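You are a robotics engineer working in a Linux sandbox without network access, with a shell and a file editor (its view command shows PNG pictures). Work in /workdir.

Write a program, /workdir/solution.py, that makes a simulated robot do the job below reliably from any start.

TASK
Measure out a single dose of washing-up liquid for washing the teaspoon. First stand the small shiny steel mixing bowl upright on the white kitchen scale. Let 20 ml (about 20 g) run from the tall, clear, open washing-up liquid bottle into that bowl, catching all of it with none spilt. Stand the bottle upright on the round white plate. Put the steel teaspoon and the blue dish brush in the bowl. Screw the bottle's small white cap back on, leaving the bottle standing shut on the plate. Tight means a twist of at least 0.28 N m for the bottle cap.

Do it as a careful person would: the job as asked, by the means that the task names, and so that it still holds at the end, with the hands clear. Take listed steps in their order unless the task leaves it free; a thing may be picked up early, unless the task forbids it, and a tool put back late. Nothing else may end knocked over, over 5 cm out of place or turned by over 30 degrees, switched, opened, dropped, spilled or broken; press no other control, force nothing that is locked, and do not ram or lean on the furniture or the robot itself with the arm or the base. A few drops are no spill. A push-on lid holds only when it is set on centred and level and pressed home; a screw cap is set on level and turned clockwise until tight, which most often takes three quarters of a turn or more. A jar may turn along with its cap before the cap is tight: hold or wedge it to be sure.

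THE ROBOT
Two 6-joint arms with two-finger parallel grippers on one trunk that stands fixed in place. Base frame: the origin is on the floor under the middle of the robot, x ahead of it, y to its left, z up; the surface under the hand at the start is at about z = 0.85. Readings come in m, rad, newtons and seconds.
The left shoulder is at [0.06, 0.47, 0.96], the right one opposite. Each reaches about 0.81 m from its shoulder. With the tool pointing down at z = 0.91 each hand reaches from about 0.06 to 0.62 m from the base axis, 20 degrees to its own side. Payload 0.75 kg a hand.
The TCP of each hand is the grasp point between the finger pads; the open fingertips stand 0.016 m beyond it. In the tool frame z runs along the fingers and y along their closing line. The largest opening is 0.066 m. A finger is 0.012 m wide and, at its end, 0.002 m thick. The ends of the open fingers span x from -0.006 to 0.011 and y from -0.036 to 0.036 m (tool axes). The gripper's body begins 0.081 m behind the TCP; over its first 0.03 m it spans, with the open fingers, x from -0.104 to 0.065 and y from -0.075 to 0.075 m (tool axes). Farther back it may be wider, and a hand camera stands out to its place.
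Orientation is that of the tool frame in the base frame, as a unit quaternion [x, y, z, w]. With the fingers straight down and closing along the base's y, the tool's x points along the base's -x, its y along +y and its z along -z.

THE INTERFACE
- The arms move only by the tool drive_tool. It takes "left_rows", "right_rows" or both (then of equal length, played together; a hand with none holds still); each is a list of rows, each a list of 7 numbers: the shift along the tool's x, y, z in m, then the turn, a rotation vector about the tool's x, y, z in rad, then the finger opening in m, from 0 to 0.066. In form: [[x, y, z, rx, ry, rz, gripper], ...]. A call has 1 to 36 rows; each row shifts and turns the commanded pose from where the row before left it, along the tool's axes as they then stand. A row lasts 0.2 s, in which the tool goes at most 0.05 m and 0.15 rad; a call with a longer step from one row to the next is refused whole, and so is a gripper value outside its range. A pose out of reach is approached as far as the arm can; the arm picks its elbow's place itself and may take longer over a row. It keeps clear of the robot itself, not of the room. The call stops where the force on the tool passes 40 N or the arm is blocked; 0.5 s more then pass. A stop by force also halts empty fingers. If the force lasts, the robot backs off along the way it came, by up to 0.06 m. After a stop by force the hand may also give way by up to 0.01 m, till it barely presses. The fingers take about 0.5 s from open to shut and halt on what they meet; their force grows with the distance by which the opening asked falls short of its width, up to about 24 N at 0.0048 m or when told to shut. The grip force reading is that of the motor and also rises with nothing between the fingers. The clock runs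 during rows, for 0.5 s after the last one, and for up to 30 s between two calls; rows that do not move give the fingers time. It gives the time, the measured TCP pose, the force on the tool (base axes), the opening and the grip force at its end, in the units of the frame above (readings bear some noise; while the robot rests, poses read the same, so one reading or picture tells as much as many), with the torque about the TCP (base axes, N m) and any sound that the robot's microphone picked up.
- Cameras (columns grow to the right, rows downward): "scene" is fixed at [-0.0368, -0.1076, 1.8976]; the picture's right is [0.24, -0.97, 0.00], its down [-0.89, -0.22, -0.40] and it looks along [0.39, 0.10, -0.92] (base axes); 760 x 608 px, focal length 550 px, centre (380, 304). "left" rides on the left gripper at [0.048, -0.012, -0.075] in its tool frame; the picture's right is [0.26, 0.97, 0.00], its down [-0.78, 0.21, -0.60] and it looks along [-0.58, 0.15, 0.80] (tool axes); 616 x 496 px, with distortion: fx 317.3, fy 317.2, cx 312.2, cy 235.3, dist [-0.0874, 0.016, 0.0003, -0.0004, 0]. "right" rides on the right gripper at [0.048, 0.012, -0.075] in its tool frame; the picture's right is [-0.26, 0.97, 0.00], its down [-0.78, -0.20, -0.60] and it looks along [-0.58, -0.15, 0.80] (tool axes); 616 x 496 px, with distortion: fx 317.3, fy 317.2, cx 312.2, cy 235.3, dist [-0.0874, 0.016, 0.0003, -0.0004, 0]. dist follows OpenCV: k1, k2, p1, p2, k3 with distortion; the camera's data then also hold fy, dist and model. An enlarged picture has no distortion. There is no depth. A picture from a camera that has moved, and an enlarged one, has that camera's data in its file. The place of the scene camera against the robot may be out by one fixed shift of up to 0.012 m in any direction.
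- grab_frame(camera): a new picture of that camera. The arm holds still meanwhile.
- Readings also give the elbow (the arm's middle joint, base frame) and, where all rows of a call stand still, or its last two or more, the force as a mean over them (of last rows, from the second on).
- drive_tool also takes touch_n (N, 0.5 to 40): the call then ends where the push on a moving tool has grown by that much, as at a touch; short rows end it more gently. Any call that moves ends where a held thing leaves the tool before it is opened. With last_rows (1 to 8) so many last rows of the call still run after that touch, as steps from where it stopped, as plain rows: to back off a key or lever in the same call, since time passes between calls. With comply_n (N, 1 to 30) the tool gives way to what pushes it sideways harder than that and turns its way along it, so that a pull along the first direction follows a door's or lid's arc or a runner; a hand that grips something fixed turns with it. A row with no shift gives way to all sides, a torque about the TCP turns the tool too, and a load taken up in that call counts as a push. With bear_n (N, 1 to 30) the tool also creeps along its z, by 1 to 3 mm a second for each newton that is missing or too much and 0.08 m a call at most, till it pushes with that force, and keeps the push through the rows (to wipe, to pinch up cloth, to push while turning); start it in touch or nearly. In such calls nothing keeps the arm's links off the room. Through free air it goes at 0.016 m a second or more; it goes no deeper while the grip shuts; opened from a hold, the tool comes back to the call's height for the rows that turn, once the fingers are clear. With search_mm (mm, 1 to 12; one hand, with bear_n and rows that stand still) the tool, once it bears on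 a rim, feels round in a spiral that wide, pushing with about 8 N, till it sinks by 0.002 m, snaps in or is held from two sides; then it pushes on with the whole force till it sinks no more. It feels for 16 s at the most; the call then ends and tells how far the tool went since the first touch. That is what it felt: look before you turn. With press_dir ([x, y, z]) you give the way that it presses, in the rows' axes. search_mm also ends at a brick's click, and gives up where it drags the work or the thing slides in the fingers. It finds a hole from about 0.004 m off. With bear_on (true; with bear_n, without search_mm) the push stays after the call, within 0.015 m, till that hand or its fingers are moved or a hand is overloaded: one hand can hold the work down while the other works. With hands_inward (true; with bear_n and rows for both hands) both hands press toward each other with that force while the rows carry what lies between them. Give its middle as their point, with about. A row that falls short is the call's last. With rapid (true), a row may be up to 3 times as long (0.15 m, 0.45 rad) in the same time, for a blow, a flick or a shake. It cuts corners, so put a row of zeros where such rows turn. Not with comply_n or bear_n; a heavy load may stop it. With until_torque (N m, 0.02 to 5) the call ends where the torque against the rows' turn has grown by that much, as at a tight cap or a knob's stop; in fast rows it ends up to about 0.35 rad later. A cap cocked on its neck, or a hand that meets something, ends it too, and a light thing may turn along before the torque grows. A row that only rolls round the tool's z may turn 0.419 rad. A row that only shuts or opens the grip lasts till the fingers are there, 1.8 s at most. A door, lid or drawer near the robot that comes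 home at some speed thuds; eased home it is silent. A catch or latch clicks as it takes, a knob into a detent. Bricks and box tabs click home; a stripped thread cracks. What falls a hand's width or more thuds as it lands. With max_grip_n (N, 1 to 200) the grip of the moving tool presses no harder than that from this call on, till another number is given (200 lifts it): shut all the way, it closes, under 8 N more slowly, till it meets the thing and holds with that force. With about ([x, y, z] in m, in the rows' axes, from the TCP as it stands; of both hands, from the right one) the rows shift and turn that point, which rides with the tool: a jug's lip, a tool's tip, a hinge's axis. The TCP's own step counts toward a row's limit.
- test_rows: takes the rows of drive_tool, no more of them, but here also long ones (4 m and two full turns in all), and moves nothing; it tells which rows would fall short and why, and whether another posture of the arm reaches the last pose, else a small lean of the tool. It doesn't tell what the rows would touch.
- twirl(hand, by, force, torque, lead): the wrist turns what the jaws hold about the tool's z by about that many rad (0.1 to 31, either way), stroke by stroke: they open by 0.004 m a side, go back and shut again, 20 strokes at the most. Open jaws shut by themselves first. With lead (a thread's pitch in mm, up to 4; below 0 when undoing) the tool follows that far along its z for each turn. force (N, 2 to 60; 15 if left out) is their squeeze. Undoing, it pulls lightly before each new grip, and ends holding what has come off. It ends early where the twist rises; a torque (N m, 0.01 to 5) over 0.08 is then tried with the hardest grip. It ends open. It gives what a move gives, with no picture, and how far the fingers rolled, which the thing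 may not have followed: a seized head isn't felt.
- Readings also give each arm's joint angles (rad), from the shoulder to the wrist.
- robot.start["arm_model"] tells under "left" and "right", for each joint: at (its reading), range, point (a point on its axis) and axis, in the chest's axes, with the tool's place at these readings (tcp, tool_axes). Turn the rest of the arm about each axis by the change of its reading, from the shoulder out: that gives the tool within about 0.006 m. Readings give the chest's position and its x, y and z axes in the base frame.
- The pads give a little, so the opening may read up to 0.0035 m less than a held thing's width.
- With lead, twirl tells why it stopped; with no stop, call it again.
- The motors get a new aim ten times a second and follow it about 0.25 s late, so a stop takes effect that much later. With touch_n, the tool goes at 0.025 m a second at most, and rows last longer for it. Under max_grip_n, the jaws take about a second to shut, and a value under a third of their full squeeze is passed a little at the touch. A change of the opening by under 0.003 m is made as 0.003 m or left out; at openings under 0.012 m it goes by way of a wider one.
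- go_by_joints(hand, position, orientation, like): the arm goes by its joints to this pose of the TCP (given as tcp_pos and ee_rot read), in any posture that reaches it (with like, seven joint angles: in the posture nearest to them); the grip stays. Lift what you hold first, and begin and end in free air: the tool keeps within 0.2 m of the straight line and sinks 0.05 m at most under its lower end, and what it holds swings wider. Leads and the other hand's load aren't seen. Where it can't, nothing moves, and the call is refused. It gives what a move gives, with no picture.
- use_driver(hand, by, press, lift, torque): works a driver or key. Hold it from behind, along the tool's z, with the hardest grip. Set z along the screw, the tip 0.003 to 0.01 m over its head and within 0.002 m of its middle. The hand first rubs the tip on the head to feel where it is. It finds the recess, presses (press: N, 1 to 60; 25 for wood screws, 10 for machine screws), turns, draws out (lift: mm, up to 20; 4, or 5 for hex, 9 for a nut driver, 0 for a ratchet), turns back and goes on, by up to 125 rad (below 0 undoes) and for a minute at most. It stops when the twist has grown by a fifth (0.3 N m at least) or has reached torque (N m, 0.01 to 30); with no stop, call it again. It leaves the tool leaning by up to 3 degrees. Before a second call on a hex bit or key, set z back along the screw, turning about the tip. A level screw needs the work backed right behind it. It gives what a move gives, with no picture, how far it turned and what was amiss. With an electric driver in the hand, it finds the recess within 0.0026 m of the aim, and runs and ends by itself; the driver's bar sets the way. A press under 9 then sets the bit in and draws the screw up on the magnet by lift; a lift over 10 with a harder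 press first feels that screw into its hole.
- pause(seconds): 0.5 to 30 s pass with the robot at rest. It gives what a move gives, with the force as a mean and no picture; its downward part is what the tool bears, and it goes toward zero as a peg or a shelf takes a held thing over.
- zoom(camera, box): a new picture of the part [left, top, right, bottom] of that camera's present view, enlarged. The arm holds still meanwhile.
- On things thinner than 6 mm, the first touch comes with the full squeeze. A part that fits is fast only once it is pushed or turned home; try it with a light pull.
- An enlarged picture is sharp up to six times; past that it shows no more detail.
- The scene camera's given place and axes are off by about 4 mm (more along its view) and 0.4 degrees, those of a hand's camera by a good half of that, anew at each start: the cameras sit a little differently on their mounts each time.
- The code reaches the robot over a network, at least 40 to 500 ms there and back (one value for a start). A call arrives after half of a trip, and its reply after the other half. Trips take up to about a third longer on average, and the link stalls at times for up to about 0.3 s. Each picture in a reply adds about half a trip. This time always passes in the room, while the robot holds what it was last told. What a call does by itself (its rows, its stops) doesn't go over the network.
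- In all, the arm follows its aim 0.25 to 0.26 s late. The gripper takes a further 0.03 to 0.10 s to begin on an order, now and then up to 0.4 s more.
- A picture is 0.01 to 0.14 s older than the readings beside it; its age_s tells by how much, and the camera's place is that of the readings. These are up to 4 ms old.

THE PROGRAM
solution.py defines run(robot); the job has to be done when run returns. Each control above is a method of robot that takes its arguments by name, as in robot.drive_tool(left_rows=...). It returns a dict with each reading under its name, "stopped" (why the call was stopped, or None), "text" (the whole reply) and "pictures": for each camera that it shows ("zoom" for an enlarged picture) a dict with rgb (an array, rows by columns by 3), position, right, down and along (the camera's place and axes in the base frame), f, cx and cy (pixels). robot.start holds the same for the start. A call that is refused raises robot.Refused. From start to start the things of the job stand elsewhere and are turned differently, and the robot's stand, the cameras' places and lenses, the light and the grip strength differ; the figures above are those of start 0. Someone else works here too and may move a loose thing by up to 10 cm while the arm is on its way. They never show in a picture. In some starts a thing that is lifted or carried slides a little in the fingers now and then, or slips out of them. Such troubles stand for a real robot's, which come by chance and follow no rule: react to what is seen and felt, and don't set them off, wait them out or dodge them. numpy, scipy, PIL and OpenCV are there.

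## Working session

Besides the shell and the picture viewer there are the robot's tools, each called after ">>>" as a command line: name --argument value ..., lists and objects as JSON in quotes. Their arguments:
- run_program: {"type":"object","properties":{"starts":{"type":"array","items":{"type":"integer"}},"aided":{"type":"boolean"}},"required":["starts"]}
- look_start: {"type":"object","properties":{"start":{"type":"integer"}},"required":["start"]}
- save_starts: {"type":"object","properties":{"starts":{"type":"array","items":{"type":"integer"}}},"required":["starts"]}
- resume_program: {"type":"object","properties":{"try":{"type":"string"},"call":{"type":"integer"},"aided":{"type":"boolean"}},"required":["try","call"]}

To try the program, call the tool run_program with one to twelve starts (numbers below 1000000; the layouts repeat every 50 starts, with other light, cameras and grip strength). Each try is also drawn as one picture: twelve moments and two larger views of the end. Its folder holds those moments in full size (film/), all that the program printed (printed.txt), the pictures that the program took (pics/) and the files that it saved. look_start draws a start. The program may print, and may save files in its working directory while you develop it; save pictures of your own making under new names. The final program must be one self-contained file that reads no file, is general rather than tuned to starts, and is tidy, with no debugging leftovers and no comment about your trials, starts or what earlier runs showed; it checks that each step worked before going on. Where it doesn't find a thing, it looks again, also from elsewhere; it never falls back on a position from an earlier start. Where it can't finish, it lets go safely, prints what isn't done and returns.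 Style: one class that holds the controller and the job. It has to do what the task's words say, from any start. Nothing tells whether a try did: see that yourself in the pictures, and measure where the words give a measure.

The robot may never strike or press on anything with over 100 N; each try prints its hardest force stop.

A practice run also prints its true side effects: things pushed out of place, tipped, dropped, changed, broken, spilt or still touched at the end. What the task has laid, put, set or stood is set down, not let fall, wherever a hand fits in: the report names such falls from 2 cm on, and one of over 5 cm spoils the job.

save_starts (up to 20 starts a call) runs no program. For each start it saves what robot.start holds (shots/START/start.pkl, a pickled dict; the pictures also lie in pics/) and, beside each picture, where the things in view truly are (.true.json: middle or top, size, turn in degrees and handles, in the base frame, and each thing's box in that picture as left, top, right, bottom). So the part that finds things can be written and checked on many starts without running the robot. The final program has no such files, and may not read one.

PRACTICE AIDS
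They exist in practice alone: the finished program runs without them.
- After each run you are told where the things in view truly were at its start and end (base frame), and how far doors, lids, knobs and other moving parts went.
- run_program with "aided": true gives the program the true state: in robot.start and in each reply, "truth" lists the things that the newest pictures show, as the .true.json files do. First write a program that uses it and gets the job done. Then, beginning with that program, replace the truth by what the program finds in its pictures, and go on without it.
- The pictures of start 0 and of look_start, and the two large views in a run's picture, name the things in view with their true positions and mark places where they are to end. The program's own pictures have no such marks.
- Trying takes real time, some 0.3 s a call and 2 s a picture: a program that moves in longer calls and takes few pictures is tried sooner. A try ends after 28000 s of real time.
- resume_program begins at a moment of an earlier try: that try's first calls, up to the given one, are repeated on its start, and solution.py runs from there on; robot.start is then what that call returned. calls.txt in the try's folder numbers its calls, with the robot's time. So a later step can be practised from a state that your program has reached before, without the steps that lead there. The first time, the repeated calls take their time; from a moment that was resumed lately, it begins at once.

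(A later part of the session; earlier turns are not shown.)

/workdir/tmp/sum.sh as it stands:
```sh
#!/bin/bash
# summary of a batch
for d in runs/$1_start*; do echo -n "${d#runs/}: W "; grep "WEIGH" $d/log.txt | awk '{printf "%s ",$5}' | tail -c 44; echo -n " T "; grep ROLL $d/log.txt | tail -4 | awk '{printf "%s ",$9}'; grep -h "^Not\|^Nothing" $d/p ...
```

>>> run_program --starts '[151,115,116,118,119,120,125,128,132,134,136,138]' --aided true

```text
start 151: the program ran to its end; ended at 644 s after 425 calls; force stops 3, the hardest at 40 N; side effects: teaspoon was let fall 3 cm into its place; picture: runs/029_start151/film.png
truly, at the start (base frame, m): steel mixing bowl middle [0.56, 0.28, 0.9], turned -90.0 degrees; kitchen scale pan top [0.618, 0.07, 0.868], turned -90.0 degrees; washing-up liquid bottle middle [0.663, -0.125, 0.997], turned -166.0 degrees; side plate middle [0.504, -0.39, 0.86], turned -83.0 degrees; teaspoon middle [0.386, -0.039, 0.857], turned 48.0 degrees; dish brush middle [0.367, 0.188, 0.87], turned -88.0 degrees
truly, at the end (base frame, m): steel mixing bowl middle [0.619, 0.068, 0.918], turned -101.0 degrees; washing-up liquid bottle middle [0.508, -0.387, 1.003], turned -68.0 degrees; side plate middle [0.508, -0.384, 0.86], turned -81.0 degrees; teaspoon middle [0.629, 0.049, 0.899], turned 146.0 degrees; dish brush middle [0.668, 0.063, 0.954], turned 179.0 degrees; bottle cap middle [0.508, -0.387, 1.152], turned 165.0 degrees
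truly, parts that move: kitchen scale tare button slides from 0 (shut) to 2 (open) mm: -0 at the start, -0 to -0 on the way, -0 at the end; left hot plate heat dial turns from 210 (shut) to 0 (open) degrees: 210 at the start, 210 to 210 on the way, 210 at the end; right hot plate heat dial turns from 210 (shut) to 0 (open) degrees: 210 at the start, 210 to 210 on the way, 210 at the end; timer dial turns from 0 (shut) to 355 (open) degrees: 0 at the start, 0 to 0 on the way, 0 at the end
g 286 173 stop@67 stop@69 stop@262

start 115: the program ran to its end; ended at 674 s after 474 calls; force stops 0; side effects: none; picture: runs/029_start115/film.png
truly, at the start (base frame, m): steel mixing bowl middle [0.51, 0.28, 0.9], turned -90.0 degrees; kitchen scale pan top [0.568, 0.07, 0.868], turned -90.0 degrees; washing-up liquid bottle middle [0.609, -0.098, 0.997], turned -106.0 degrees; side plate middle [0.388, -0.315, 0.86], turned 14.0 degrees; teaspoon middle [0.394, -0.086, 0.857], turned -26.0 degrees; dish brush middle [0.359, 0.349, 0.87], turned 87.0 degrees; wire brush middle [0.595, 0.419, 0.87], turned -86.0 degrees; faceted glass middle [0.62, -0.61, 0.895], turned -90.0 degrees
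truly, at the end (base frame, m): steel mixing bowl middle [0.563, 0.064, 0.918], turned -95.0 degrees; washing-up liquid bottle middle [0.39, -0.309, 1.003], turned 115.0 degrees; side plate middle [0.387, -0.312, 0.86], turned 5.0 degrees; teaspoon middle [0.548, 0.067, 0.9], turned -22.0 degrees; dish brush middle [0.59, 0.019, 0.952], turned 116.0 degrees; bottle cap middle [0.39, -0.309, 1.152], turned -166.0 degrees
truly, parts that move: kitchen scale tare button slides from 0 (shut) to 2 (open) mm: -0 at the start, -0 to -0 on the way, -0 at the end; left hot plate heat dial turns from 210 (shut) to 0 (open) degrees: 210 at the start, 210 to 210 on the way, 210 at the end; right hot plate heat dial turns from 210 (shut) to 0 (open) degrees: 210 at the start, 210 to 210 on the way, 210 at the end; timer dial turns from 0 (shut) to 355 (open) degrees: 0 at the start, 0 to 0 on the way, 0 at the end
g 287 173 shut_bottle@322:the bottle's mouth isn't to be seen

start 116: the program ran to its end; ended at 754 s after 433 calls; force stops 0; side effects: none; picture: runs/029_start116/film.png
truly, at the start (base frame, m): steel mixing bowl middle [0.56, 0.28, 0.9], turned -90.0 degrees; kitchen scale pan top [0.618, 0.07, 0.868], turned -90.0 degrees; washing-up liquid bottle middle [0.403, -0.171, 0.997], turned 52.0 degrees; side plate middle [0.466, -0.345, 0.86], turned 87.0 degrees; teaspoon middle [0.369, -0.005, 0.857], turned -98.0 degrees; dish brush middle [0.4, 0.23, 0.87], turned -90.0 degrees
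truly, at the end (base frame, m): steel mixing bowl middle [0.621, 0.061, 0.918], turned -96.0 degrees; washing-up liquid bottle middle [0.463, -0.348, 1.003], turned 113.0 degrees; side plate middle [0.464, -0.345, 0.86], turned 82.0 degrees; teaspoon middle [0.636, 0.072, 0.899], turned -128.0 degrees; dish brush middle [0.631, 0.007, 0.952], turned 115.0 degrees; bottle cap middle [0.463, -0.348, 1.152], turned 178.0 degrees
truly, parts that move: kitchen scale tare button slides from 0 (shut) to 2 (open) mm: -0 at the start, -0 to -0 on the way, -0 at the end; left hot plate heat dial turns from 210 (shut) to 0 (open) degrees: 210 at the start, 210 to 210 on the way, 210 at the end; right hot plate heat dial turns from 210 (shut) to 0 (open) degrees: 210 at the start, 210 to 210 on the way, 210 at the end; timer dial turns from 0 (shut) to 355 (open) degrees: 0 at the start, 0 to 0 on the way, 0 at the end
g 287 173

start 118: the program ran to its end; ended at 875 s after 491 calls; force stops 0; side effects: none; picture: runs/029_start118/film.png
truly, at the start (base frame, m): steel mixing bowl middle [0.51, 0.23, 0.9], turned -90.0 degrees; kitchen scale pan top [0.568, 0.02, 0.868], turned -90.0 degrees; washing-up liquid bottle middle [0.557, -0.192, 0.997], turned 83.0 degrees; side plate middle [0.422, -0.459, 0.86], turned 72.0 degrees; teaspoon middle [0.347, -0.107, 0.857], turned 134.0 degrees; dish brush middle [0.35, 0.18, 0.87], turned -90.0 degrees; wire brush middle [0.595, 0.369, 0.87], turned -86.0 degrees; bottle cap middle [0.57, -0.28, 0.872], turned -90.0 degrees
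truly, at the end (base frame, m): steel mixing bowl middle [0.575, 0.01, 0.918], turned -95.0 degrees; washing-up liquid bottle middle [0.426, -0.464, 1.003], turned -61.0 degrees; side plate middle [0.423, -0.458, 0.86], turned 70.0 degrees; teaspoon middle [0.605, -0.018, 0.918], turned 154.0 degrees; dish brush middle [0.625, 0.023, 0.952], turned -170.0 degrees; bottle cap middle [0.426, -0.464, 1.152], turned 171.0 degrees
truly, parts that move: kitchen scale tare button slides from 0 (shut) to 2 (open) mm: -0 at the start, -0 to -0 on the way, -0 at the end; left hot plate heat dial turns from 210 (shut) to 0 (open) degrees: 210 at the start, 210 to 210 on the way, 210 at the end; right hot plate heat dial turns from 210 (shut) to 0 (open) degrees: 210 at the start, 210 to 210 on the way, 210 at the end; timer dial turns from 0 (shut) to 355 (open) degrees: 0 at the start, 0 to 0 on the way, 0 at the end; spray bottle trigger turns from 0 (shut) to 20 (open) degrees: -0 at the start, -0 to -0 on the way, -0 at the end
g 288 173 put_spoon_in@279:the spoon isn't held search:brush/scene

start 119: the program ran to its end; ended at 631 s after 406 calls; force stops 0; side effects: none; picture: runs/029_start119/film.png
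truly, at the start (base frame, m): steel mixing bowl middle [0.51, 0.28, 0.9], turned -90.0 degrees; kitchen scale pan top [0.568, 0.07, 0.868], turned -90.0 degrees; washing-up liquid bottle middle [0.394, -0.074, 0.997], turned 146.0 degrees; side plate middle [0.389, -0.33, 0.86], turned 112.0 degrees; teaspoon middle [0.344, 0.037, 0.857], turned -3.0 degrees; dish brush middle [0.364, 0.288, 0.87], turned 92.0 degrees; wire brush middle [0.595, 0.419, 0.87], turned -86.0 degrees; faceted glass middle [0.62, -0.61, 0.895], turned -90.0 degrees
truly, at the end (base frame, m): steel mixing bowl middle [0.566, 0.065, 0.918], turned -93.0 degrees; washing-up liquid bottle middle [0.383, -0.331, 1.003], turned -75.0 degrees; side plate middle [0.386, -0.329, 0.86], turned 94.0 degrees; teaspoon middle [0.547, 0.064, 0.899], turned -18.0 degrees; dish brush middle [0.599, 0.027, 0.952], turned 130.0 degrees; bottle cap middle [0.383, -0.331, 1.152], turned 164.0 degrees
truly, parts that move: kitchen scale tare button slides from 0 (shut) to 2 (open) mm: -0 at the start, -0 to -0 on the way, -0 at the end; left hot plate heat dial turns from 210 (shut) to 0 (open) degrees: 210 at the start, 210 to 210 on the way, 210 at the end; right hot plate heat dial turns from 210 (shut) to 0 (open) degrees: 210 at the start, 210 to 210 on the way, 210 at the end; timer dial turns from 0 (shut) to 355 (open) degrees: 0 at the start, 0 to 0 on the way, 0 at the end
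g 289 173

start 120: the program ran to its end; ended at 549 s after 382 calls; force stops 0; side effects: none; picture: runs/029_start120/film.png
truly, at the start (base frame, m): steel mixing bowl middle [0.46, 0.33, 0.9], turned -90.0 degrees; kitchen scale pan top [0.518, 0.12, 0.868], turned -90.0 degrees; washing-up liquid bottle middle [0.425, -0.069, 0.997], turned 136.0 degrees; side plate middle [0.338, -0.247, 0.86], turned 1.0 degrees; teaspoon middle [0.291, 0.045, 0.857], turned -57.0 degrees; dish brush middle [0.288, 0.28, 0.87], turned -79.0 degrees; wire brush middle [0.545, 0.469, 0.87], turned -86.0 degrees; faceted glass middle [0.57, -0.56, 0.895], turned -90.0 degrees; faceted glass middle [0.58, -0.68, 0.895], turned -90.0 degrees
truly, at the end (base frame, m): steel mixing bowl middle [0.52, 0.123, 0.918], turned -87.0 degrees; washing-up liquid bottle middle [0.333, -0.25, 1.003], turned -72.0 degrees; side plate middle [0.338, -0.247, 0.86], turned 0.0 degrees; teaspoon middle [0.503, 0.132, 0.899], turned -14.0 degrees; dish brush middle [0.574, 0.127, 0.953], turned -166.0 degrees; bottle cap middle [0.333, -0.25, 1.152], turned 158.0 degrees
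truly, parts that move: kitchen scale tare button slides from 0 (shut) to 2 (open) mm: -0 at the start, -0 to -0 on the way, -0 at the end; left hot plate heat dial turns from 210 (shut) to 0 (open) degrees: 210 at the start, 210 to 210 on the way, 210 at the end; right hot plate heat dial turns from 210 (shut) to 0 (open) degrees: 210 at the start, 210 to 210 on the way, 210 at the end; kettle switch turns from 0 (shut) to 14 (open) degrees: 0 at the start, 0 to 0 on the way, 0 at the end; timer dial turns from 0 (shut) to 355 (open) degrees: 0 at the start, 0 to 0 on the way, 0 at the end
g 288 173 search:bowl/scene

start 125: the program ran to its end; ended at 781 s after 416 calls; force stops 0; side effects: none; picture: runs/029_start125/film.png
truly, at the start (base frame, m): steel mixing bowl middle [0.51, 0.23, 0.9], turned -90.0 degrees; kitchen scale pan top [0.568, 0.02, 0.868], turned -90.0 degrees; washing-up liquid bottle middle [0.603, -0.148, 0.997], turned 44.0 degrees; side plate middle [0.433, -0.43, 0.86], turned -99.0 degrees; teaspoon middle [0.347, -0.132, 0.857], turned -35.0 degrees; dish brush middle [0.332, 0.147, 0.87], turned -91.0 degrees; wire brush middle [0.595, 0.369, 0.87], turned -86.0 degrees; bottle cap middle [0.57, -0.28, 0.872], turned -90.0 degrees
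truly, at the end (base frame, m): steel mixing bowl middle [0.57, 0.026, 0.918], turned -102.0 degrees; kitchen scale pan top [0.568, 0.02, 0.868], turned -90.0 degrees; washing-up liquid bottle middle [0.425, -0.429, 1.003], turned 108.0 degrees; side plate middle [0.432, -0.427, 0.86], turned -102.0 degrees; teaspoon middle [0.561, 0.003, 0.901], turned 36.0 degrees; dish brush middle [0.623, 0.025, 0.952], turned 173.0 degrees; bottle cap middle [0.425, -0.429, 1.152], turned -174.0 degrees
truly, parts that move: kitchen scale tare button slides from 0 (shut) to 2 (open) mm: -0 at the start, -0 to -0 on the way, -0 at the end; left hot plate heat dial turns from 210 (shut) to 0 (open) degrees: 210 at the start, 210 to 210 on the way, 210 at the end; right hot plate heat dial turns from 210 (shut) to 0 (open) degrees: 210 at the start, 210 to 210 on the way, 210 at the end; timer dial turns from 0 (shut) to 355 (open) degrees: 0 at the start, 0 to 0 on the way, 0 at the end
g 287 173

start 128: the program ran to its end; ended at 731 s after 403 calls; force stops 0; side effects: something was spilt; picture: runs/029_start128/film.png
truly, at the start (base frame, m): steel mixing bowl middle [0.51, 0.38, 0.9], turned -90.0 degrees; kitchen scale pan top [0.568, 0.17, 0.868], turned -90.0 degrees; washing-up liquid bottle middle [0.559, 0.023, 0.997], turned 129.0 degrees; side plate middle [0.389, -0.246, 0.86], turned -153.0 degrees; teaspoon middle [0.358, 0.054, 0.857], turned -68.0 degrees; dish brush middle [0.334, 0.266, 0.87], turned 107.0 degrees; wire brush middle [0.595, 0.519, 0.87], turned -86.0 degrees; faceted glass middle [0.62, -0.51, 0.895], turned -90.0 degrees
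truly, at the end (base frame, m): steel mixing bowl middle [0.572, 0.196, 0.918], turned -85.0 degrees; kitchen scale pan top [0.568, 0.17, 0.868], turned -90.0 degrees; washing-up liquid bottle middle [0.389, -0.243, 1.003], turned -70.0 degrees; side plate middle [0.389, -0.246, 0.86], turned -153.0 degrees; teaspoon middle [0.569, 0.216, 0.899], turned -57.0 degrees; dish brush middle [0.62, 0.174, 0.952], turned 166.0 degrees; bottle cap middle [0.389, -0.243, 1.152], turned 152.0 degrees
truly, parts that move: kitchen scale tare button slides from 0 (shut) to 2 (open) mm: -0 at the start, -0 to -0 on the way, -0 at the end; left hot plate heat dial turns from 210 (shut) to 0 (open) degrees: 210 at the start, 210 to 210 on the way, 210 at the end; right hot plate heat dial turns from 210 (shut) to 0 (open) degrees: 210 at the start, 210 to 210 on the way, 210 at the end; timer dial turns from 0 (shut) to 355 (open) degrees: 0 at the start, 0 to 0 on the way, 0 at the end
g 287 173

start 132: the program ran to its end; ended at 557 s after 379 calls; force stops 3, the hardest at 40 N; side effects: none; picture: runs/029_start132/film.png
truly, at the start (base frame, m): steel mixing bowl middle [0.46, 0.33, 0.9], turned -90.0 degrees; kitchen scale pan top [0.518, 0.12, 0.868], turned -90.0 degrees; washing-up liquid bottle middle [0.52, -0.063, 0.997], turned -65.0 degrees; side plate middle [0.355, -0.265, 0.86], turned -165.0 degrees; teaspoon middle [0.294, -0.022, 0.857], turned -68.0 degrees; dish brush middle [0.3, 0.28, 0.87], turned -90.0 degrees; wire brush middle [0.545, 0.469, 0.87], turned -86.0 degrees; faceted glass middle [0.57, -0.56, 0.895], turned -90.0 degrees; faceted glass middle [0.58, -0.68, 0.895], turned -90.0 degrees
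truly, at the end (base frame, m): steel mixing bowl middle [0.52, 0.12, 0.918], turned -90.0 degrees; kitchen scale pan top [0.518, 0.12, 0.868], turned -90.0 degrees; washing-up liquid bottle middle [0.355, -0.264, 1.003], turned 124.0 degrees; side plate middle [0.355, -0.265, 0.86], turned -165.0 degrees; teaspoon middle [0.513, 0.137, 0.899], turned -62.0 degrees; dish brush middle [0.557, 0.154, 0.953], turned -140.0 degrees; bottle cap middle [0.355, -0.264, 1.152], turned 152.0 degrees
truly, parts that move: kitchen scale tare button slides from 0 (shut) to 2 (open) mm: -0 at the start, -0 to -0 on the way, -0 at the end; left hot plate heat dial turns from 210 (shut) to 0 (open) degrees: 210 at the start, 210 to 210 on the way, 210 at the end; timer dial turns from 0 (shut) to 355 (open) degrees: 0 at the start, 0 to 0 on the way, 0 at the end; right hot plate heat dial turns from 210 (shut) to 0 (open) degrees: 210 at the start, 210 to 210 on the way, 210 at the end
g 287 173 stop@117 stop@119 stop@121

start 134: the program ran to its end; ended at 732 s after 404 calls; force stops 1, the hardest at 40 N; side effects: none; picture: runs/029_start134/film.png
truly, at the start (base frame, m): steel mixing bowl middle [0.56, 0.28, 0.9], turned -90.0 degrees; kitchen scale pan top [0.618, 0.07, 0.868], turned -90.0 degrees; washing-up liquid bottle middle [0.507, -0.097, 0.997], turned -74.0 degrees; side plate middle [0.457, -0.3, 0.86], turned -84.0 degrees; teaspoon middle [0.403, -0.023, 0.857], turned -77.0 degrees; dish brush middle [0.383, 0.277, 0.87], turned 105.0 degrees
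truly, at the end (base frame, m): steel mixing bowl middle [0.623, 0.074, 0.918], turned -106.0 degrees; kitchen scale pan top [0.618, 0.07, 0.868], turned -90.0 degrees; washing-up liquid bottle middle [0.452, -0.3, 1.003], turned 112.0 degrees; side plate middle [0.454, -0.298, 0.86], turned -94.0 degrees; teaspoon middle [0.635, 0.088, 0.898], turned -125.0 degrees; dish brush middle [0.633, 0.019, 0.953], turned 116.0 degrees; bottle cap middle [0.452, -0.3, 1.152], turned 164.0 degrees
truly, parts that move: kitchen scale tare button slides from 0 (shut) to 2 (open) mm: -0 at the start, -0 to -0 on the way, -0 at the end; left hot plate heat dial turns from 210 (shut) to 0 (open) degrees: 210 at the start, 210 to 210 on the way, 210 at the end; right hot plate heat dial turns from 210 (shut) to 0 (open) degrees: 210 at the start, 210 to 210 on the way, 210 at the end; timer dial turns from 0 (shut) to 355 (open) degrees: 0 at the start, 0 to 0 on the way, 0 at the end
g 287 173 stop@255

start 136: the program ran to its end; ended at 680 s after 433 calls; force stops 0; side effects: none; picture: runs/029_start136/film.png
truly, at the start (base frame, m): steel mixing bowl middle [0.51, 0.28, 0.9], turned -90.0 degrees; kitchen scale pan top [0.568, 0.07, 0.868], turned -90.0 degrees; washing-up liquid bottle middle [0.515, -0.15, 0.997], turned 175.0 degrees; side plate middle [0.39, -0.322, 0.86], turned -2.0 degrees; teaspoon middle [0.338, -0.074, 0.857], turned 36.0 degrees; dish brush middle [0.35, 0.23, 0.87], turned -90.0 degrees; wire brush middle [0.595, 0.419, 0.87], turned -86.0 degrees; faceted glass middle [0.62, -0.61, 0.895], turned -90.0 degrees
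truly, at the end (base frame, m): steel mixing bowl middle [0.568, 0.066, 0.918], turned -93.0 degrees; washing-up liquid bottle middle [0.385, -0.32, 1.003], turned -71.0 degrees; side plate middle [0.39, -0.321, 0.86], turned -3.0 degrees; teaspoon middle [0.59, 0.063, 0.899], turned 143.0 degrees; dish brush middle [0.619, 0.05, 0.953], turned 172.0 degrees; bottle cap middle [0.385, -0.32, 1.152], turned 167.0 degrees
truly, parts that move: kitchen scale tare button slides from 0 (shut) to 2 (open) mm: -0 at the start, -0 to -0 on the way, -0 at the end; left hot plate heat dial turns from 210 (shut) to 0 (open) degrees: 210 at the start, 210 to 210 on the way, 210 at the end; spray bottle trigger turns from 0 (shut) to 20 (open) degrees: -0 at the start, -0 to -0 on the way, -0 at the end; right hot plate heat dial turns from 210 (shut) to 0 (open) degrees: 210 at the start, 210 to 210 on the way, 210 at the end; timer dial turns from 0 (shut) to 355 (open) degrees: 0 at the start, 0 to 0 on the way, 0 at the end
g 288 173 search:brush/scene spiral

start 138: the program ran to its end; ended at 625 s after 396 calls; force stops 0; side effects: none; picture: runs/029_start138/film.png
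truly, at the start (base frame, m): steel mixing bowl middle [0.51, 0.28, 0.9], turned -90.0 degrees; kitchen scale pan top [0.568, 0.07, 0.868], turned -90.0 degrees; washing-up liquid bottle middle [0.584, -0.162, 0.997], turned 16.0 degrees; side plate middle [0.383, -0.32, 0.86], turned 88.0 degrees; teaspoon middle [0.349, 0.004, 0.857], turned -103.0 degrees; dish brush middle [0.35, 0.23, 0.87], turned -90.0 degrees; wire brush middle [0.595, 0.419, 0.87], turned -86.0 degrees; faceted glass middle [0.62, -0.61, 0.895], turned -90.0 degrees
truly, at the end (base frame, m): steel mixing bowl middle [0.565, 0.063, 0.918], turned -94.0 degrees; washing-up liquid bottle middle [0.373, -0.324, 1.003], turned 103.0 degrees; side plate middle [0.381, -0.321, 0.86], turned 85.0 degrees; teaspoon middle [0.575, 0.079, 0.899], turned -115.0 degrees; dish brush middle [0.614, 0.046, 0.953], turned 171.0 degrees; bottle cap middle [0.373, -0.324, 1.152], turned 176.0 degrees
truly, parts that move: kitchen scale tare button slides from 0 (shut) to 2 (open) mm: -0 at the start, -0 to -0 on the way, -0 at the end; left hot plate heat dial turns from 210 (shut) to 0 (open) degrees: 210 at the start, 210 to 210 on the way, 210 at the end; right hot plate heat dial turns from 210 (shut) to 0 (open) degrees: 210 at the start, 210 to 210 on the way, 210 at the end; timer dial turns from 0 (shut) to 355 (open) degrees: 0 at the start, 0 to 0 on the way, 0 at the end
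g 288 173
```

```bash
cd /workdir; tmp/sum.sh 029; grep -n "STEP\|LOCATE bowl\|WEIGH\|SOUND\|MISHAP\|LOCATE bottle" runs/029_start128/log.txt | cut -c1-170 | head -90
```

```text
029_start115: W 173 174 177 180 183 187 191 193 193 217 287  T 0.31 0.33 0.40 0.56 
029_start116: W 177 180 183 188 191 192 192 193 193 217 287  T 0.47 0.47 0.55 0.61 
029_start118: W 180 184 188 191 191 192 194 194 194 218 288  T 0.35 0.53 0.57 0.65 
029_start119: W 173 173 178 183 185 188 192 194 194 218 289  T 0.26 0.47 0.45 0.54 
029_start120: W 173 173 176 180 183 186 191 194 194 218 288  T 0.34 0.37 0.46 0.59 
029_start125: W 173 173 179 185 187 190 192 193 193 217 287  T 0.39 0.48 0.55 0.63 
029_start128: W 173 173 176 181 184 185 189 193 193 217 287  T 0.31 0.34 0.48 0.60 
029_start132: W 173 176 179 181 185 189 192 193 193 217 287  T 0.37 0.55 0.50 0.61 
029_start134: W 173 177 184 186 188 191 192 193 193 217 287  T 0.41 0.46 0.54 0.60 
029_start136: W 177 180 184 190 192 192 192 194 194 218 288  T 0.43 0.27 0.49 0.59 
029_start138: W 173 176 182 186 188 189 192 194 194 218 288  T 0.55 0.48 0.52 0.60 
029_start151: W 174 177 180 183 187 191 192 193 193 217 286  T 0.33 0.43 0.49 0.58 
1:[0 0.0 r0] ==== STEP survey
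7:[6 7.7 r13] LOCATE bowl scene fit 0.74 OK [ 0.503   0.3814  0.85   -0.    ] moved 2.6 off [-7.   1.4]  v006_scene.pkl 1.8s
11:[10 7.7 r30] LOCATE bottle scene fit 0.72 OK [ 0.5514  0.024   0.85   -0.8977] moved 1.7 off [-7.6  1. ] -0.4 v010_scene.pkl 2.8s
31:[47 95.0 r134] LOCATE bowl scene fit 0.78 OK [ 0.5025  0.3821  0.85   -0.    ] moved 0.9 off [-7.5  2.1]  v047_scene.pkl 1.4s
33:[49 95.0 r137] LOCATE bottle scene fit 0.67 OK [ 0.5547  0.0257  0.85   -0.8977] moved 3.8 off [-4.3  2.7] -0.4 v049_scene.pkl 1.8s
41:[55 95.0 r176] ==== STEP stand_bowl
42:[56 95.0 r177] LOCATE bowl scene fit 0.78 OK [ 0.5025  0.3821  0.85   -0.    ] moved 0.0 off [-7.5  2.1]  v056_scene.pkl 1.5s
46:[60 122.6 r186] LOCATE bowl left fit 0.53 OK [ 0.5008  0.3831  0.85   -0.    ] moved 1.9 off [-9.2  3.1]  v060_left.pkl 0.0s
65:[78 153.5 r216] LOCATE bowl scene fit 0.84 OK [0.5673 0.1986 0.868  0.0005] moved 11.3 off [-6.7  2.6]  v078_scene.pkl 1.7s
67:[78 153.5 r216] ==== STEP prepare
94:[103 196.4 r252] ==== STEP dose
95:[104 196.4 r254] LOCATE bowl scene fit 0.85 OK [0.5673 0.1986 0.868  0.0005] moved 0.0 off [-6.7  2.6]  v104_scene.pkl 1.8s
96:[105 196.4 r256] LOCATE bottle scene fit 0.67 OK [ 0.5547  0.0259  0.85   -0.8727] moved 0.2 off [-4.3  2.9] 1.0 v105_scene.pkl 1.6s
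100:[107 205.9 r262] LOCATE bottle scene fit 0.66 OK [ 0.5547  0.0262  0.85   -0.8477] moved 0.2 off [-4.3  3.2] 2.4 v107_scene.pkl 1.4s
107:[114 223.5 r277] LOCATE bottle scene fit 0.72 OK [0.5655 0.0314 0.85   1.7847] moved 12.0 off [-4.5  3.4] -0.7 v114_scene.pkl 1.9s
112:[118 233.7 r285] LOCATE bottle scene fit 0.65 OK [0.5655 0.0314 0.85   1.8347] moved 0.0 off [-4.5  3.4] 2.1 v118_scene.pkl 1.6s
127:[133 260.1 r313] LOCATE bottle scene fit 0.73 OK [0.5643 0.0336 0.85   0.8563] moved 2.5 off [-4.7  3.6] 0.1 v133_scene.pkl 1.7s
131:[135 267.7 r320] LOCATE bottle scene fit 0.72 OK [0.5643 0.0336 0.85   0.8563] moved 0.0 off [-4.7  3.6] 0.1 v135_scene.pkl 2.1s
139:[142 283.4 r337] LOCATE bowl scene fit 0.84 OK [0.5673 0.1986 0.868  0.0005] moved 0.0 off [-6.7  2.6]  v142_scene.pkl 2.2s
142:[148 295.5 r354] WEIGH 173 q6 96.26
146:[154 305.5 r367] WEIGH 173 q6 29.63
148:[156 308.9 r372] WEIGH 173 q6 24.93
150:[158 312.0 r377] WEIGH 173 q6 24.53
152:[160 315.1 r382] WEIGH 173 q6 22.64
154:[162 318.2 r387] WEIGH 173 q6 21.26
156:[164 321.3 r392] WEIGH 173 q6 19.14
158:[166 324.4 r397] WEIGH 173 q6 17.31
160:[168 327.5 r401] WEIGH 173 q6 16.22
162:[170 330.6 r406] WEIGH 173 q6 15.24
164:[172 333.7 r432] WEIGH 173 q6 13.24
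166:[174 336.9 r468] WEIGH 173 q6 11.75
168:[176 340.0 r503] WEIGH 173 q6 11.52
170:[178 343.1 r537] WEIGH 173 q6 10.03
172:[180 346.3 r569] WEIGH 173 q6 8.02
174:[186 356.4 r617] WEIGH 176 q6 5.56
176:[192 366.7 r682] WEIGH 181 q6 7.11
178:[198 376.8 r755] WEIGH 184 q6 6.82
180:[204 387.0 r816] WEIGH 185 q6 6.53
182:[210 397.2 r872] WEIGH 189 q6 5.85
184:[216 407.2 r913] WEIGH 193 q6 6.13
187:[224 422.8 r995] WEIGH 193 q6 98.15
190:[225 429.3 r1002] ==== STEP stand_bottle
213:[247 465.8 r1097] LOCATE bottle scene fit 0.60 OK [ 0.3869 -0.241   0.856  -1.2536] moved 4.0 off [-5.1  2. ] -2.8 v247_scene.pkl 1.5s
215:[247 465.8 r1097] ==== STEP put_spoon_in
234:[264 496.8 r1130] LOCATE bowl scene fit 0.79 OK [0.5678 0.1982 0.868  0.0005] moved 0.7 off [-6.2  2.2]  v264_scene.pkl 1.6s
242:[275 517.5 r1158] WEIGH 217 q6 0.12
245:[276 524.0 r1163] ==== STEP put_brush_in
261:[291 550.8 r1193] LOCATE bowl scene fit 0.68 OK [0.5678 0.1986 0.868  0.0005] moved 0.5 off [-6.2  2.6]  v291_scene.pkl 1.7s
268:[301 568.1 r1222] WEIGH 287 q6 0.12
271:[302 574.6 r1228] ==== STEP shut_bottle
273:[304 574.6 r1231] LOCATE bottle scene fit 0.60 OK [ 0.3874 -0.241   0.856  -1.2536] moved 0.5 off [-4.6  2. ] -2.8 v304_scene.pkl 1.7s
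276:[306 574.6 r1235] LOCATE bottle scene fit 0.59 OK [ 0.3871 -0.241   0.856  -1.2286] moved 0.2 off [-4.9  2. ] -1.4 v306_scene.pkl 1.7s
280:[308 585.1 r1243] LOCATE bottle scene fit 0.61 OK [ 0.3871 -0.241   0.856  -1.2536] moved 0.0 off [-4.9  2. ] -2.8 v308_scene.pkl 1.4s
286:[314 594.7 r1263] LOCATE bottle scene fit 0.55 OK [ 0.3871 -0.241   0.856  -1.2286] moved 0.0 off [-4.9  2. ] -1.4 v314_scene.pkl 2.7s
369:[402 729.1 r1480] LOCATE bottle scene fit 0.61 OK [ 0.3818 -0.2449  0.856  -1.2286] moved 6.5 off [-7.2 -1.9] -0.4 v402_scene.pkl 1.7s
372:[403 729.1 r1482] ==== STEP return_plate
```

View /workdir/runs/029_start128/film.png

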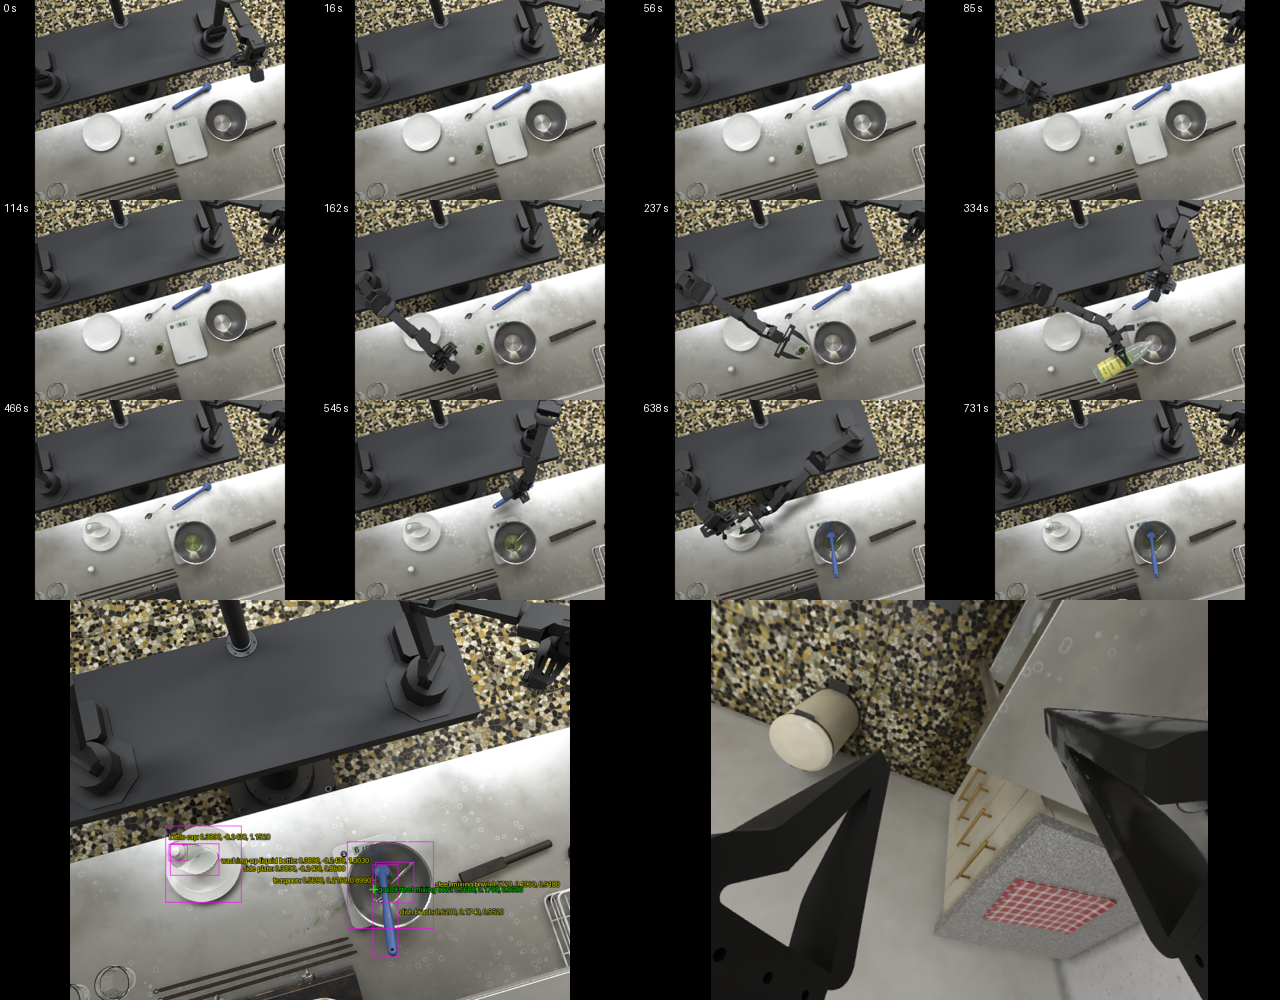

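```bash
cd /workdir && ls runs/029_start128/film/ runs/029_start128 | head -40; sed -n 136,192p runs/029_start128/log.txt | cut -c1-220
```

```text
runs/029_start128:
calls.txt
film
film.png
log.txt
pics
printed.txt
solution.py
state_dose.pkl
state_prepare.pkl
state_put_brush_in.pkl
state_put_spoon_in.pkl
state_return_plate.pkl
state_shut_bottle.pkl
state_stand_bottle.pkl
state_stand_bowl.pkl
state_survey.pkl
v003_scene.pkl
v004_scene.pkl
v005_scene.pkl
v006_scene.pkl
v007_scene.pkl
v008_scene.pkl
v009_scene.pkl
v010_scene.pkl
v011_scene.pkl
v012_scene.pkl
v013_scene.pkl
v014_scene.pkl
v015_scene.pkl
v017_left.pkl
v020_left.pkl
v023_left.pkl
v026_left.pkl
v029_left.pkl
v032_right.pkl
v035_right.pkl
v038_right.pkl
v041_right.pkl
v044_right.pkl
[140 277.5 r328]   drive 5 r p [0.5673 0.0391 1.0488] err [  0.    1.6 -10.6] [-0.5  0.7 -0.2] q [ 0.76  0.69  1.22 -0.29 -0.35  0.28] F [-1.5, -2.7, -10.9] T [0.37, -0.22, 0.08] gap 0.0388 33
[140 277.5 r328]   choose cost 0.00 best 0.00 15 q [ 0.9   0.95  0.7  -1.67  0.65  1.7 ] room 0.033 0.0s
[141 283.4 r335]   drive 23 r p [0.6112 0.0366 1.0512] err [  0.2   0.8 -11.8] [-0.6  1.3 -0.1] q [ 0.9   0.96  0.7  -1.64  0.64  1.68] F [-14.4, -17.5, 1.0] T [0.06, 0.12, 0.38] gap 0.0388 33
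[142 283.4 r337] LOCATE bowl scene fit 0.84 OK [0.5673 0.1986 0.868  0.0005] moved 0.0 off [-6.7  2.6]  v142_scene.pkl 2.2s
[142 283.4 r337]   choose cost 0.00 best 0.00 4 q [ 0.63 -0.2   1.9   0.    1.26 -0.03] room 0.127 0.0s
[143 290.0 r344]   drive 25 l p [0.3279 0.2708 1.0297] err [ 0.6 -1.8  1.7] [-0.2 -0.4  0.2] q [ 0.64 -0.2   1.9   0.    1.26 -0.02] F [0.4, 0.5, 6.9] T [0.24, 0.35, 0.0] gap 0.0658 0
[148 295.5 r354] WEIGH 173 q6 96.26
[149 299.6 r358]   drive 13 r p [0.6104 0.039  1.051 ] err [-0.6  3.3 -2. ] [0.5 0.2 0.5] q [ 0.91  0.97  0.7  -1.7   0.64  0.52] F [6.7, 7.5, -4.9] T [0.22, 0.14, 0.13] gap 0.0388 32
[150 300.9 r360]   drive 1 r p [0.6107 0.0378 1.0504] err [-0.5  1.6 -2.9] [-0.4  0.2  0.2] q [ 0.91  0.97  0.7  -1.69  0.65  0.5 ] F [7.0, 7.8, -3.2] T [0.15, 0.21, 0.3] gap 0.0388 33
[151 301.9 r361]   drive 1 r p [0.6104 0.0381 1.0514] err [-0.7  1.7 -1.8] [-0.  -0.   0.3] q [ 0.91  0.97  0.7  -1.7   0.65  0.51] F [11.9, 14.1, -4.0] T [0.1, 0.11, 0.21] gap 0.0388 33
[154 305.5 r367] WEIGH 173 q6 29.63
[155 308.9 r371]   drive 9 r p [0.61   0.0379 1.0482] err [-0.8 -0.1 -3. ] [-0.1  0.3  0. ] q [ 0.91  0.97  0.71 -1.71  0.65  0.44] F [1.4, 1.9, -4.1] T [0.15, 0.13, 0.12] gap 0.0388 33
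[156 308.9 r372] WEIGH 173 q6 24.93
[157 312.0 r375]   drive 8 r p [0.6097 0.0378 1.0461] err [-0.8 -0.1 -1.2] [0.6 0.1 0.1] q [ 0.91  0.96  0.73 -1.72  0.65  0.43] F [19.5, 23.3, -5.1] T [0.17, 0.2, 0.19] gap 0.0388 33
[158 312.0 r377] WEIGH 173 q6 24.53
[159 315.1 r380]   drive 8 r p [0.6098 0.0373 1.046 ] err [-0.4 -0.5  0.7] [ 1.5  0.7 -0.1] q [ 0.91  0.96  0.73 -1.71  0.65  0.4 ] F [9.6, 11.9, -5.5] T [0.16, 0.11, 0.12] gap 0.0388 32
[160 315.1 r382] WEIGH 173 q6 22.64
[161 318.2 r385]   drive 8 r p [0.6094 0.0372 1.0461] err [-0.6 -0.2  0.4] [0.8 0.1 0. ] q [ 0.91  0.96  0.73 -1.72  0.65  0.37] F [6.9, 8.2, -5.8] T [-0.01, -0.06, 0.05] gap 0.0388 33
[162 318.2 r387] WEIGH 173 q6 21.26
[163 321.3 r390]   drive 8 r p [0.6094 0.037  1.0464] err [-0.5 -0.2  0.1] [ 0.7  0.5 -0.1] q [ 0.91  0.96  0.73 -1.71  0.65  0.33] F [0.2, -2.0, -4.9] T [0.04, -0.02, 0.33] gap 0.0388 33
[164 321.3 r392] WEIGH 173 q6 19.14
[165 324.4 r395]   drive 8 r p [0.6094 0.0372 1.0534] err [-0.5  0.2  7.4] [ 0.8 -0.2 -0. ] q [ 0.91  0.96  0.71 -1.7   0.65  0.3 ] F [3.2, 3.8, -4.4] T [0.0, -0.08, 0.19] gap 0.0378 30
[166 324.4 r397] WEIGH 173 q6 17.31
[167 327.5 r400]   drive 8 r p [0.6091 0.0372 1.053 ] err [-1.1 -0.   0.9] [ 0.  -0.1  0. ] q [ 0.91  0.96  0.72 -1.7   0.65  0.28] F [7.8, 7.9, -4.4] T [0.07, 0.11, 0.35] gap 0.0378 30
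[168 327.5 r401] WEIGH 173 q6 16.22
[169 330.6 r404]   drive 8 r p [0.6088 0.037  1.0521] err [-0.3 -0.8 -0.6] [0.4 0.2 0. ] q [ 0.91  0.96  0.72 -1.71  0.65  0.27] F [5.0, 4.4, -3.3] T [0.17, 0.13, 0.16] gap 0.0378 30
[170 330.6 r406] WEIGH 173 q6 15.24
[171 333.7 r425]   drive 8 r p [0.6086 0.037  1.0524] err [-0.4 -0.7  1.3] [ 0.2  0.  -0. ] q [ 0.91  0.95  0.72 -1.7   0.65  0.23] F [2.7, 1.8, -4.6] T [-0.05, -0.09, 0.21] gap 0.0378 30
[172 333.7 r432] WEIGH 173 q6 13.24
[173 336.9 r462]   drive 8 r p [0.6087 0.0368 1.054 ] err [-0.2 -0.8  1.6] [ 0.1 -0.  -0. ] q [ 0.91  0.95  0.72 -1.7   0.65  0.21] F [-2.4, -2.7, -3.6] T [0.04, -0.04, 0.07] gap 0.0378 30
[174 336.9 r468] WEIGH 173 q6 11.75
[175 340.0 r496]   drive 8 r p [0.6087 0.0369 1.0554] err [-0.2 -0.7  2.4] [ 0.6 -0.3 -0. ] q [ 0.91  0.95  0.72 -1.71  0.65  0.2 ] F [10.3, 12.5, -2.3] T [0.16, 0.17, 0.23] gap 0.0378 31
[176 340.0 r503] WEIGH 173 q6 11.52
[177 343.1 r530]   drive 8 r p [0.6086 0.0369 1.0555] err [-0.4 -0.5  1. ] [0.8 0.1 0. ] q [ 0.91  0.95  0.72 -1.72  0.65  0.18] F [9.1, 9.6, -2.5] T [0.07, 0.18, 0.32] gap 0.0378 30
[178 343.1 r537] WEIGH 173 q6 10.03
[179 346.3 r563]   drive 8 r p [0.6085 0.0367 1.055 ] err [-0.3 -0.6 -0.6] [ 0.5  0.4 -0. ] q [ 0.91  0.95  0.72 -1.71  0.65  0.14] F [-6.4, -9.6, -4.1] T [-0.08, -0.1, 0.16] gap 0.0378 30
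[180 346.3 r569] WEIGH 173 q6 8.02
[181 349.4 r599]   drive 8 r p [0.6085 0.0366 1.0553] err [-0.3 -0.6  1. ] [ 0.   0.3 -0.1] q [ 0.91  0.95  0.72 -1.69  0.65  0.1 ] F [-9.8, -13.4, -3.8] T [-0.13, -0.09, 0.25] gap 0.0378 30
[186 356.4 r617] WEIGH 176 q6 5.56
[187 359.6 r648]   drive 8 r p [0.6081 0.037  1.0572] err [-0.9 -0.  -0.5] [-0.4 -0.4  0. ] q [ 0.91  0.95  0.72 -1.71  0.65  0.12] F [10.4, 11.3, -2.2] T [0.06, 0.12, 0.28] gap 0.0378 30
[192 366.7 r682] WEIGH 181 q6 7.11
[193 369.7 r717]   drive 8 r p [0.6078 0.0366 1.0554] err [-0.1 -1.  -0.2] [ 0.1  0.3 -0.1] q [ 0.91  0.95  0.72 -1.7   0.65  0.12] F [-9.3, -12.7, -3.7] T [-0.11, -0.1, 0.14] gap 0.0378 31
[198 376.8 r755] WEIGH 184 q6 6.82
[199 379.9 r793]   drive 8 r p [0.6078 0.0369 1.0581] err [-0.1 -0.5  1.2] [-0.2 -0.1  0. ] q [ 0.91  0.95  0.72 -1.7   0.65  0.11] F [2.0, 3.0, -1.3] T [-0.06, -0.12, 0.09] gap 0.0378 30
[204 387.0 r816] WEIGH 185 q6 6.53
[205 390.1 r850]   drive 8 r p [0.6078 0.0366 1.0588] err [ 0.1 -0.7  0.2] [ 0.1  0.1 -0. ] q [ 0.91  0.95  0.72 -1.7   0.65  0.1 ] F [-1.6, -2.2, -1.2] T [0.05, 0.1, 0.21] gap 0.0378 30
[210 397.2 r872] WEIGH 189 q6 5.85
[211 400.2 r896]   drive 8 r p [0.6073 0.037  1.0585] err [-0.6  0.1 -0.9] [-0.2  0.1  0.2] q [ 0.91  0.95  0.72 -1.7   0.65  0.11] F [-5.8, -9.0, -3.3] T [-0.09, -0.04, 0.27] gap 0.0378 30
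[216 407.2 r913] WEIGH 193 q6 6.13
[217 409.6 r925]   drive 4 r p [0.6073 0.0394 1.0493] err [-3.7  3.7 -3.7] [-0.4  0.1  0.4] q [ 0.91  0.96  0.72 -1.71  0.65  0.52] F [-6.1, -7.1, 2.4] T [0.0, -0.16, -0.46] gap 0.0378 30
[219 415.8 r977]   drive 13 r p [0.6075 0.0405 1.0579] err [-3.5  4.8 -5.1] [0.9 0.6 0.5] q [ 0.91  0.96  0.69 -1.67  0.64  1.71] F [6.8, 8.6, -6.8] T [-0.06, -0.08, -0.09] gap 0.0378 30
[224 422.8 r995] WEIGH 193 q6 98.15
[225 429.3 r1002]   drive 25 l p [0.2015 0.6281 1.1575] err [ 1.5 -1.9 -2.5] [-0.5 -0.3 -0.2] q [-0.85 -0.43  1.66  0.01  1.91 -0.  ] F [1.0, 0.9, -7.8] T [0.27, -0.25, 0.0] gap 0.0658 0
[225 429.3 r1002] SAVED dose at call 225
[225 429.3 r1002] ==== STEP stand_bottle
[225 429.3 r1002]   choose cost 0.02 best 0.02 72 q [ 1.03  0.5   1.5  -1.3   2.1   2.08] room 0.060 0.0s
[226 433.9 r1016]   drive 18 r p [ 0.3868 -0.2499  1.0635] err [ 0.2 -1.  -6.9] [ 0.2  0.1 -0. ] q [ 1.03  0.51  1.51 -1.29  2.1   2.1 ] F [11.0, 15.4, -4.6] T [0.14, 0.0, 0.41] gap 0.0374 29
```

```bash
cd /workdir && ls runs/029_start128/film/ && cat > tmp/v1.py <<'EOF'
import glob
from PIL import Image
fs=sorted(glob.glob('runs/029_start128/film/*'))
print([ (f,Image.open(f).size) for f in fs][:14])
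EOF
./py tmp/v1.py
```

```text
00_0s.png
01_16s.png
02_56s.png
03_85s.png
04_114s.png
05_162s.png
06_237s.png
07_334s.png
08_466s.png
09_545s.png
10_638s.png
11_731s.png
[('runs/029_start128/film/00_0s.png', (640, 400)), ('runs/029_start128/film/01_16s.png', (640, 400)), ('runs/029_start128/film/02_56s.png', (640, 400)), ('runs/029_start128/film/03_85s.png', (640, 400)), ('runs/029_start128/film/04_114s.png', (640, 400)), ('runs/029_start128/film/05_162s.png', (640, 400)), ('runs/029_start128/film/06_237s.png', (640, 400)), ('runs/029_start128/film/07_334s.png', (640, 400)), ('runs/029_start128/film/08_466s.png', (640, 400)), ('runs/029_start128/film/09_545s.png', (640, 400)), ('runs/029_start128/film/10_638s.png', (640, 400)), ('runs/029_start128/film/11_731s.png', (640, 400))]
```

```bash
cd /workdir && cat > tmp/v1.py <<'EOF'
import glob,pickle
from PIL import Image
d='runs/029_start128/'
a=Image.open(d+'film/07_334s.png').convert('RGB').crop((240,220,440,400)).resize((700,630),Image.BICUBIC)
b=Image.open(d+'film/08_466s.png').convert('RGB').crop((240,220,440,400)).resize((700,630),Image.BICUBIC)
m=Image.new('RGB',(1400,630)); m.paste(a,(0,0)); m.paste(b,(700,0)); m.save('tmp/m.png')
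print(sorted(glob.glob(d+'v1[34]*'))) 
EOF
./py tmp/v1.py; grep -h "WEIGH" runs/029_start*/log.txt | head -0; for d in runs/02[4569]_start*; do echo -n "${d#runs/} "; grep WEIGH $d/log.txt | awk 'NR==1{l=$7;w=$5} $5>w&&!f{f=1; printf "onset %.1f first %d\n", l-$7, $5-w}'; done | sort -k3 -n | awk '{printf "%s:%s ",$1,$3}'
```

```text
['runs/029_start128/v133_scene.pkl', 'runs/029_start128/v135_scene.pkl', 'runs/029_start128/v142_scene.pkl', 'runs/029_start128/v145_left.pkl', 'runs/029_start128/v146_left.pkl', 'runs/029_start128/v148_left.pkl']
024_start27:85.8 024_start22:85.9 025_start35:86.4 026_start105:86.8 025_start39:86.9 029_start118:87.1 024_start33:87.2 026_start104:87.3 029_start151:87.6 026_start101:88.1 025_start88:88.2 029_start120:88.3 025_start73:88.5 024_start26:88.6 025_start81:88.6 026_start100:88.6 026_start112:88.6 026_start113:88.6 024_start29:88.7 029_start136:88.7 024_start6:88.9 026_start109:89.0 026_start108:89.3 025_start53:89.4 029_start132:89.4 024_start14:89.5 024_start24:89.5 024_start31:89.5 025_start87:89.5 029_start119:89.6 026_start111:89.7 029_start115:89.7 026_start110:89.8 029_start116:89.9 025_start67:90.0 024_start21:90.1 025_start37:90.1 029_start125:90.1 026_start102:90.2 025_start56:90.3 024_start23:90.4 025_start38:90.4 029_start134:90.5 025_start68:90.6 029_start128:90.7 026_start107:91.0 029_start138:91.0 024_start30:92.6 
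```

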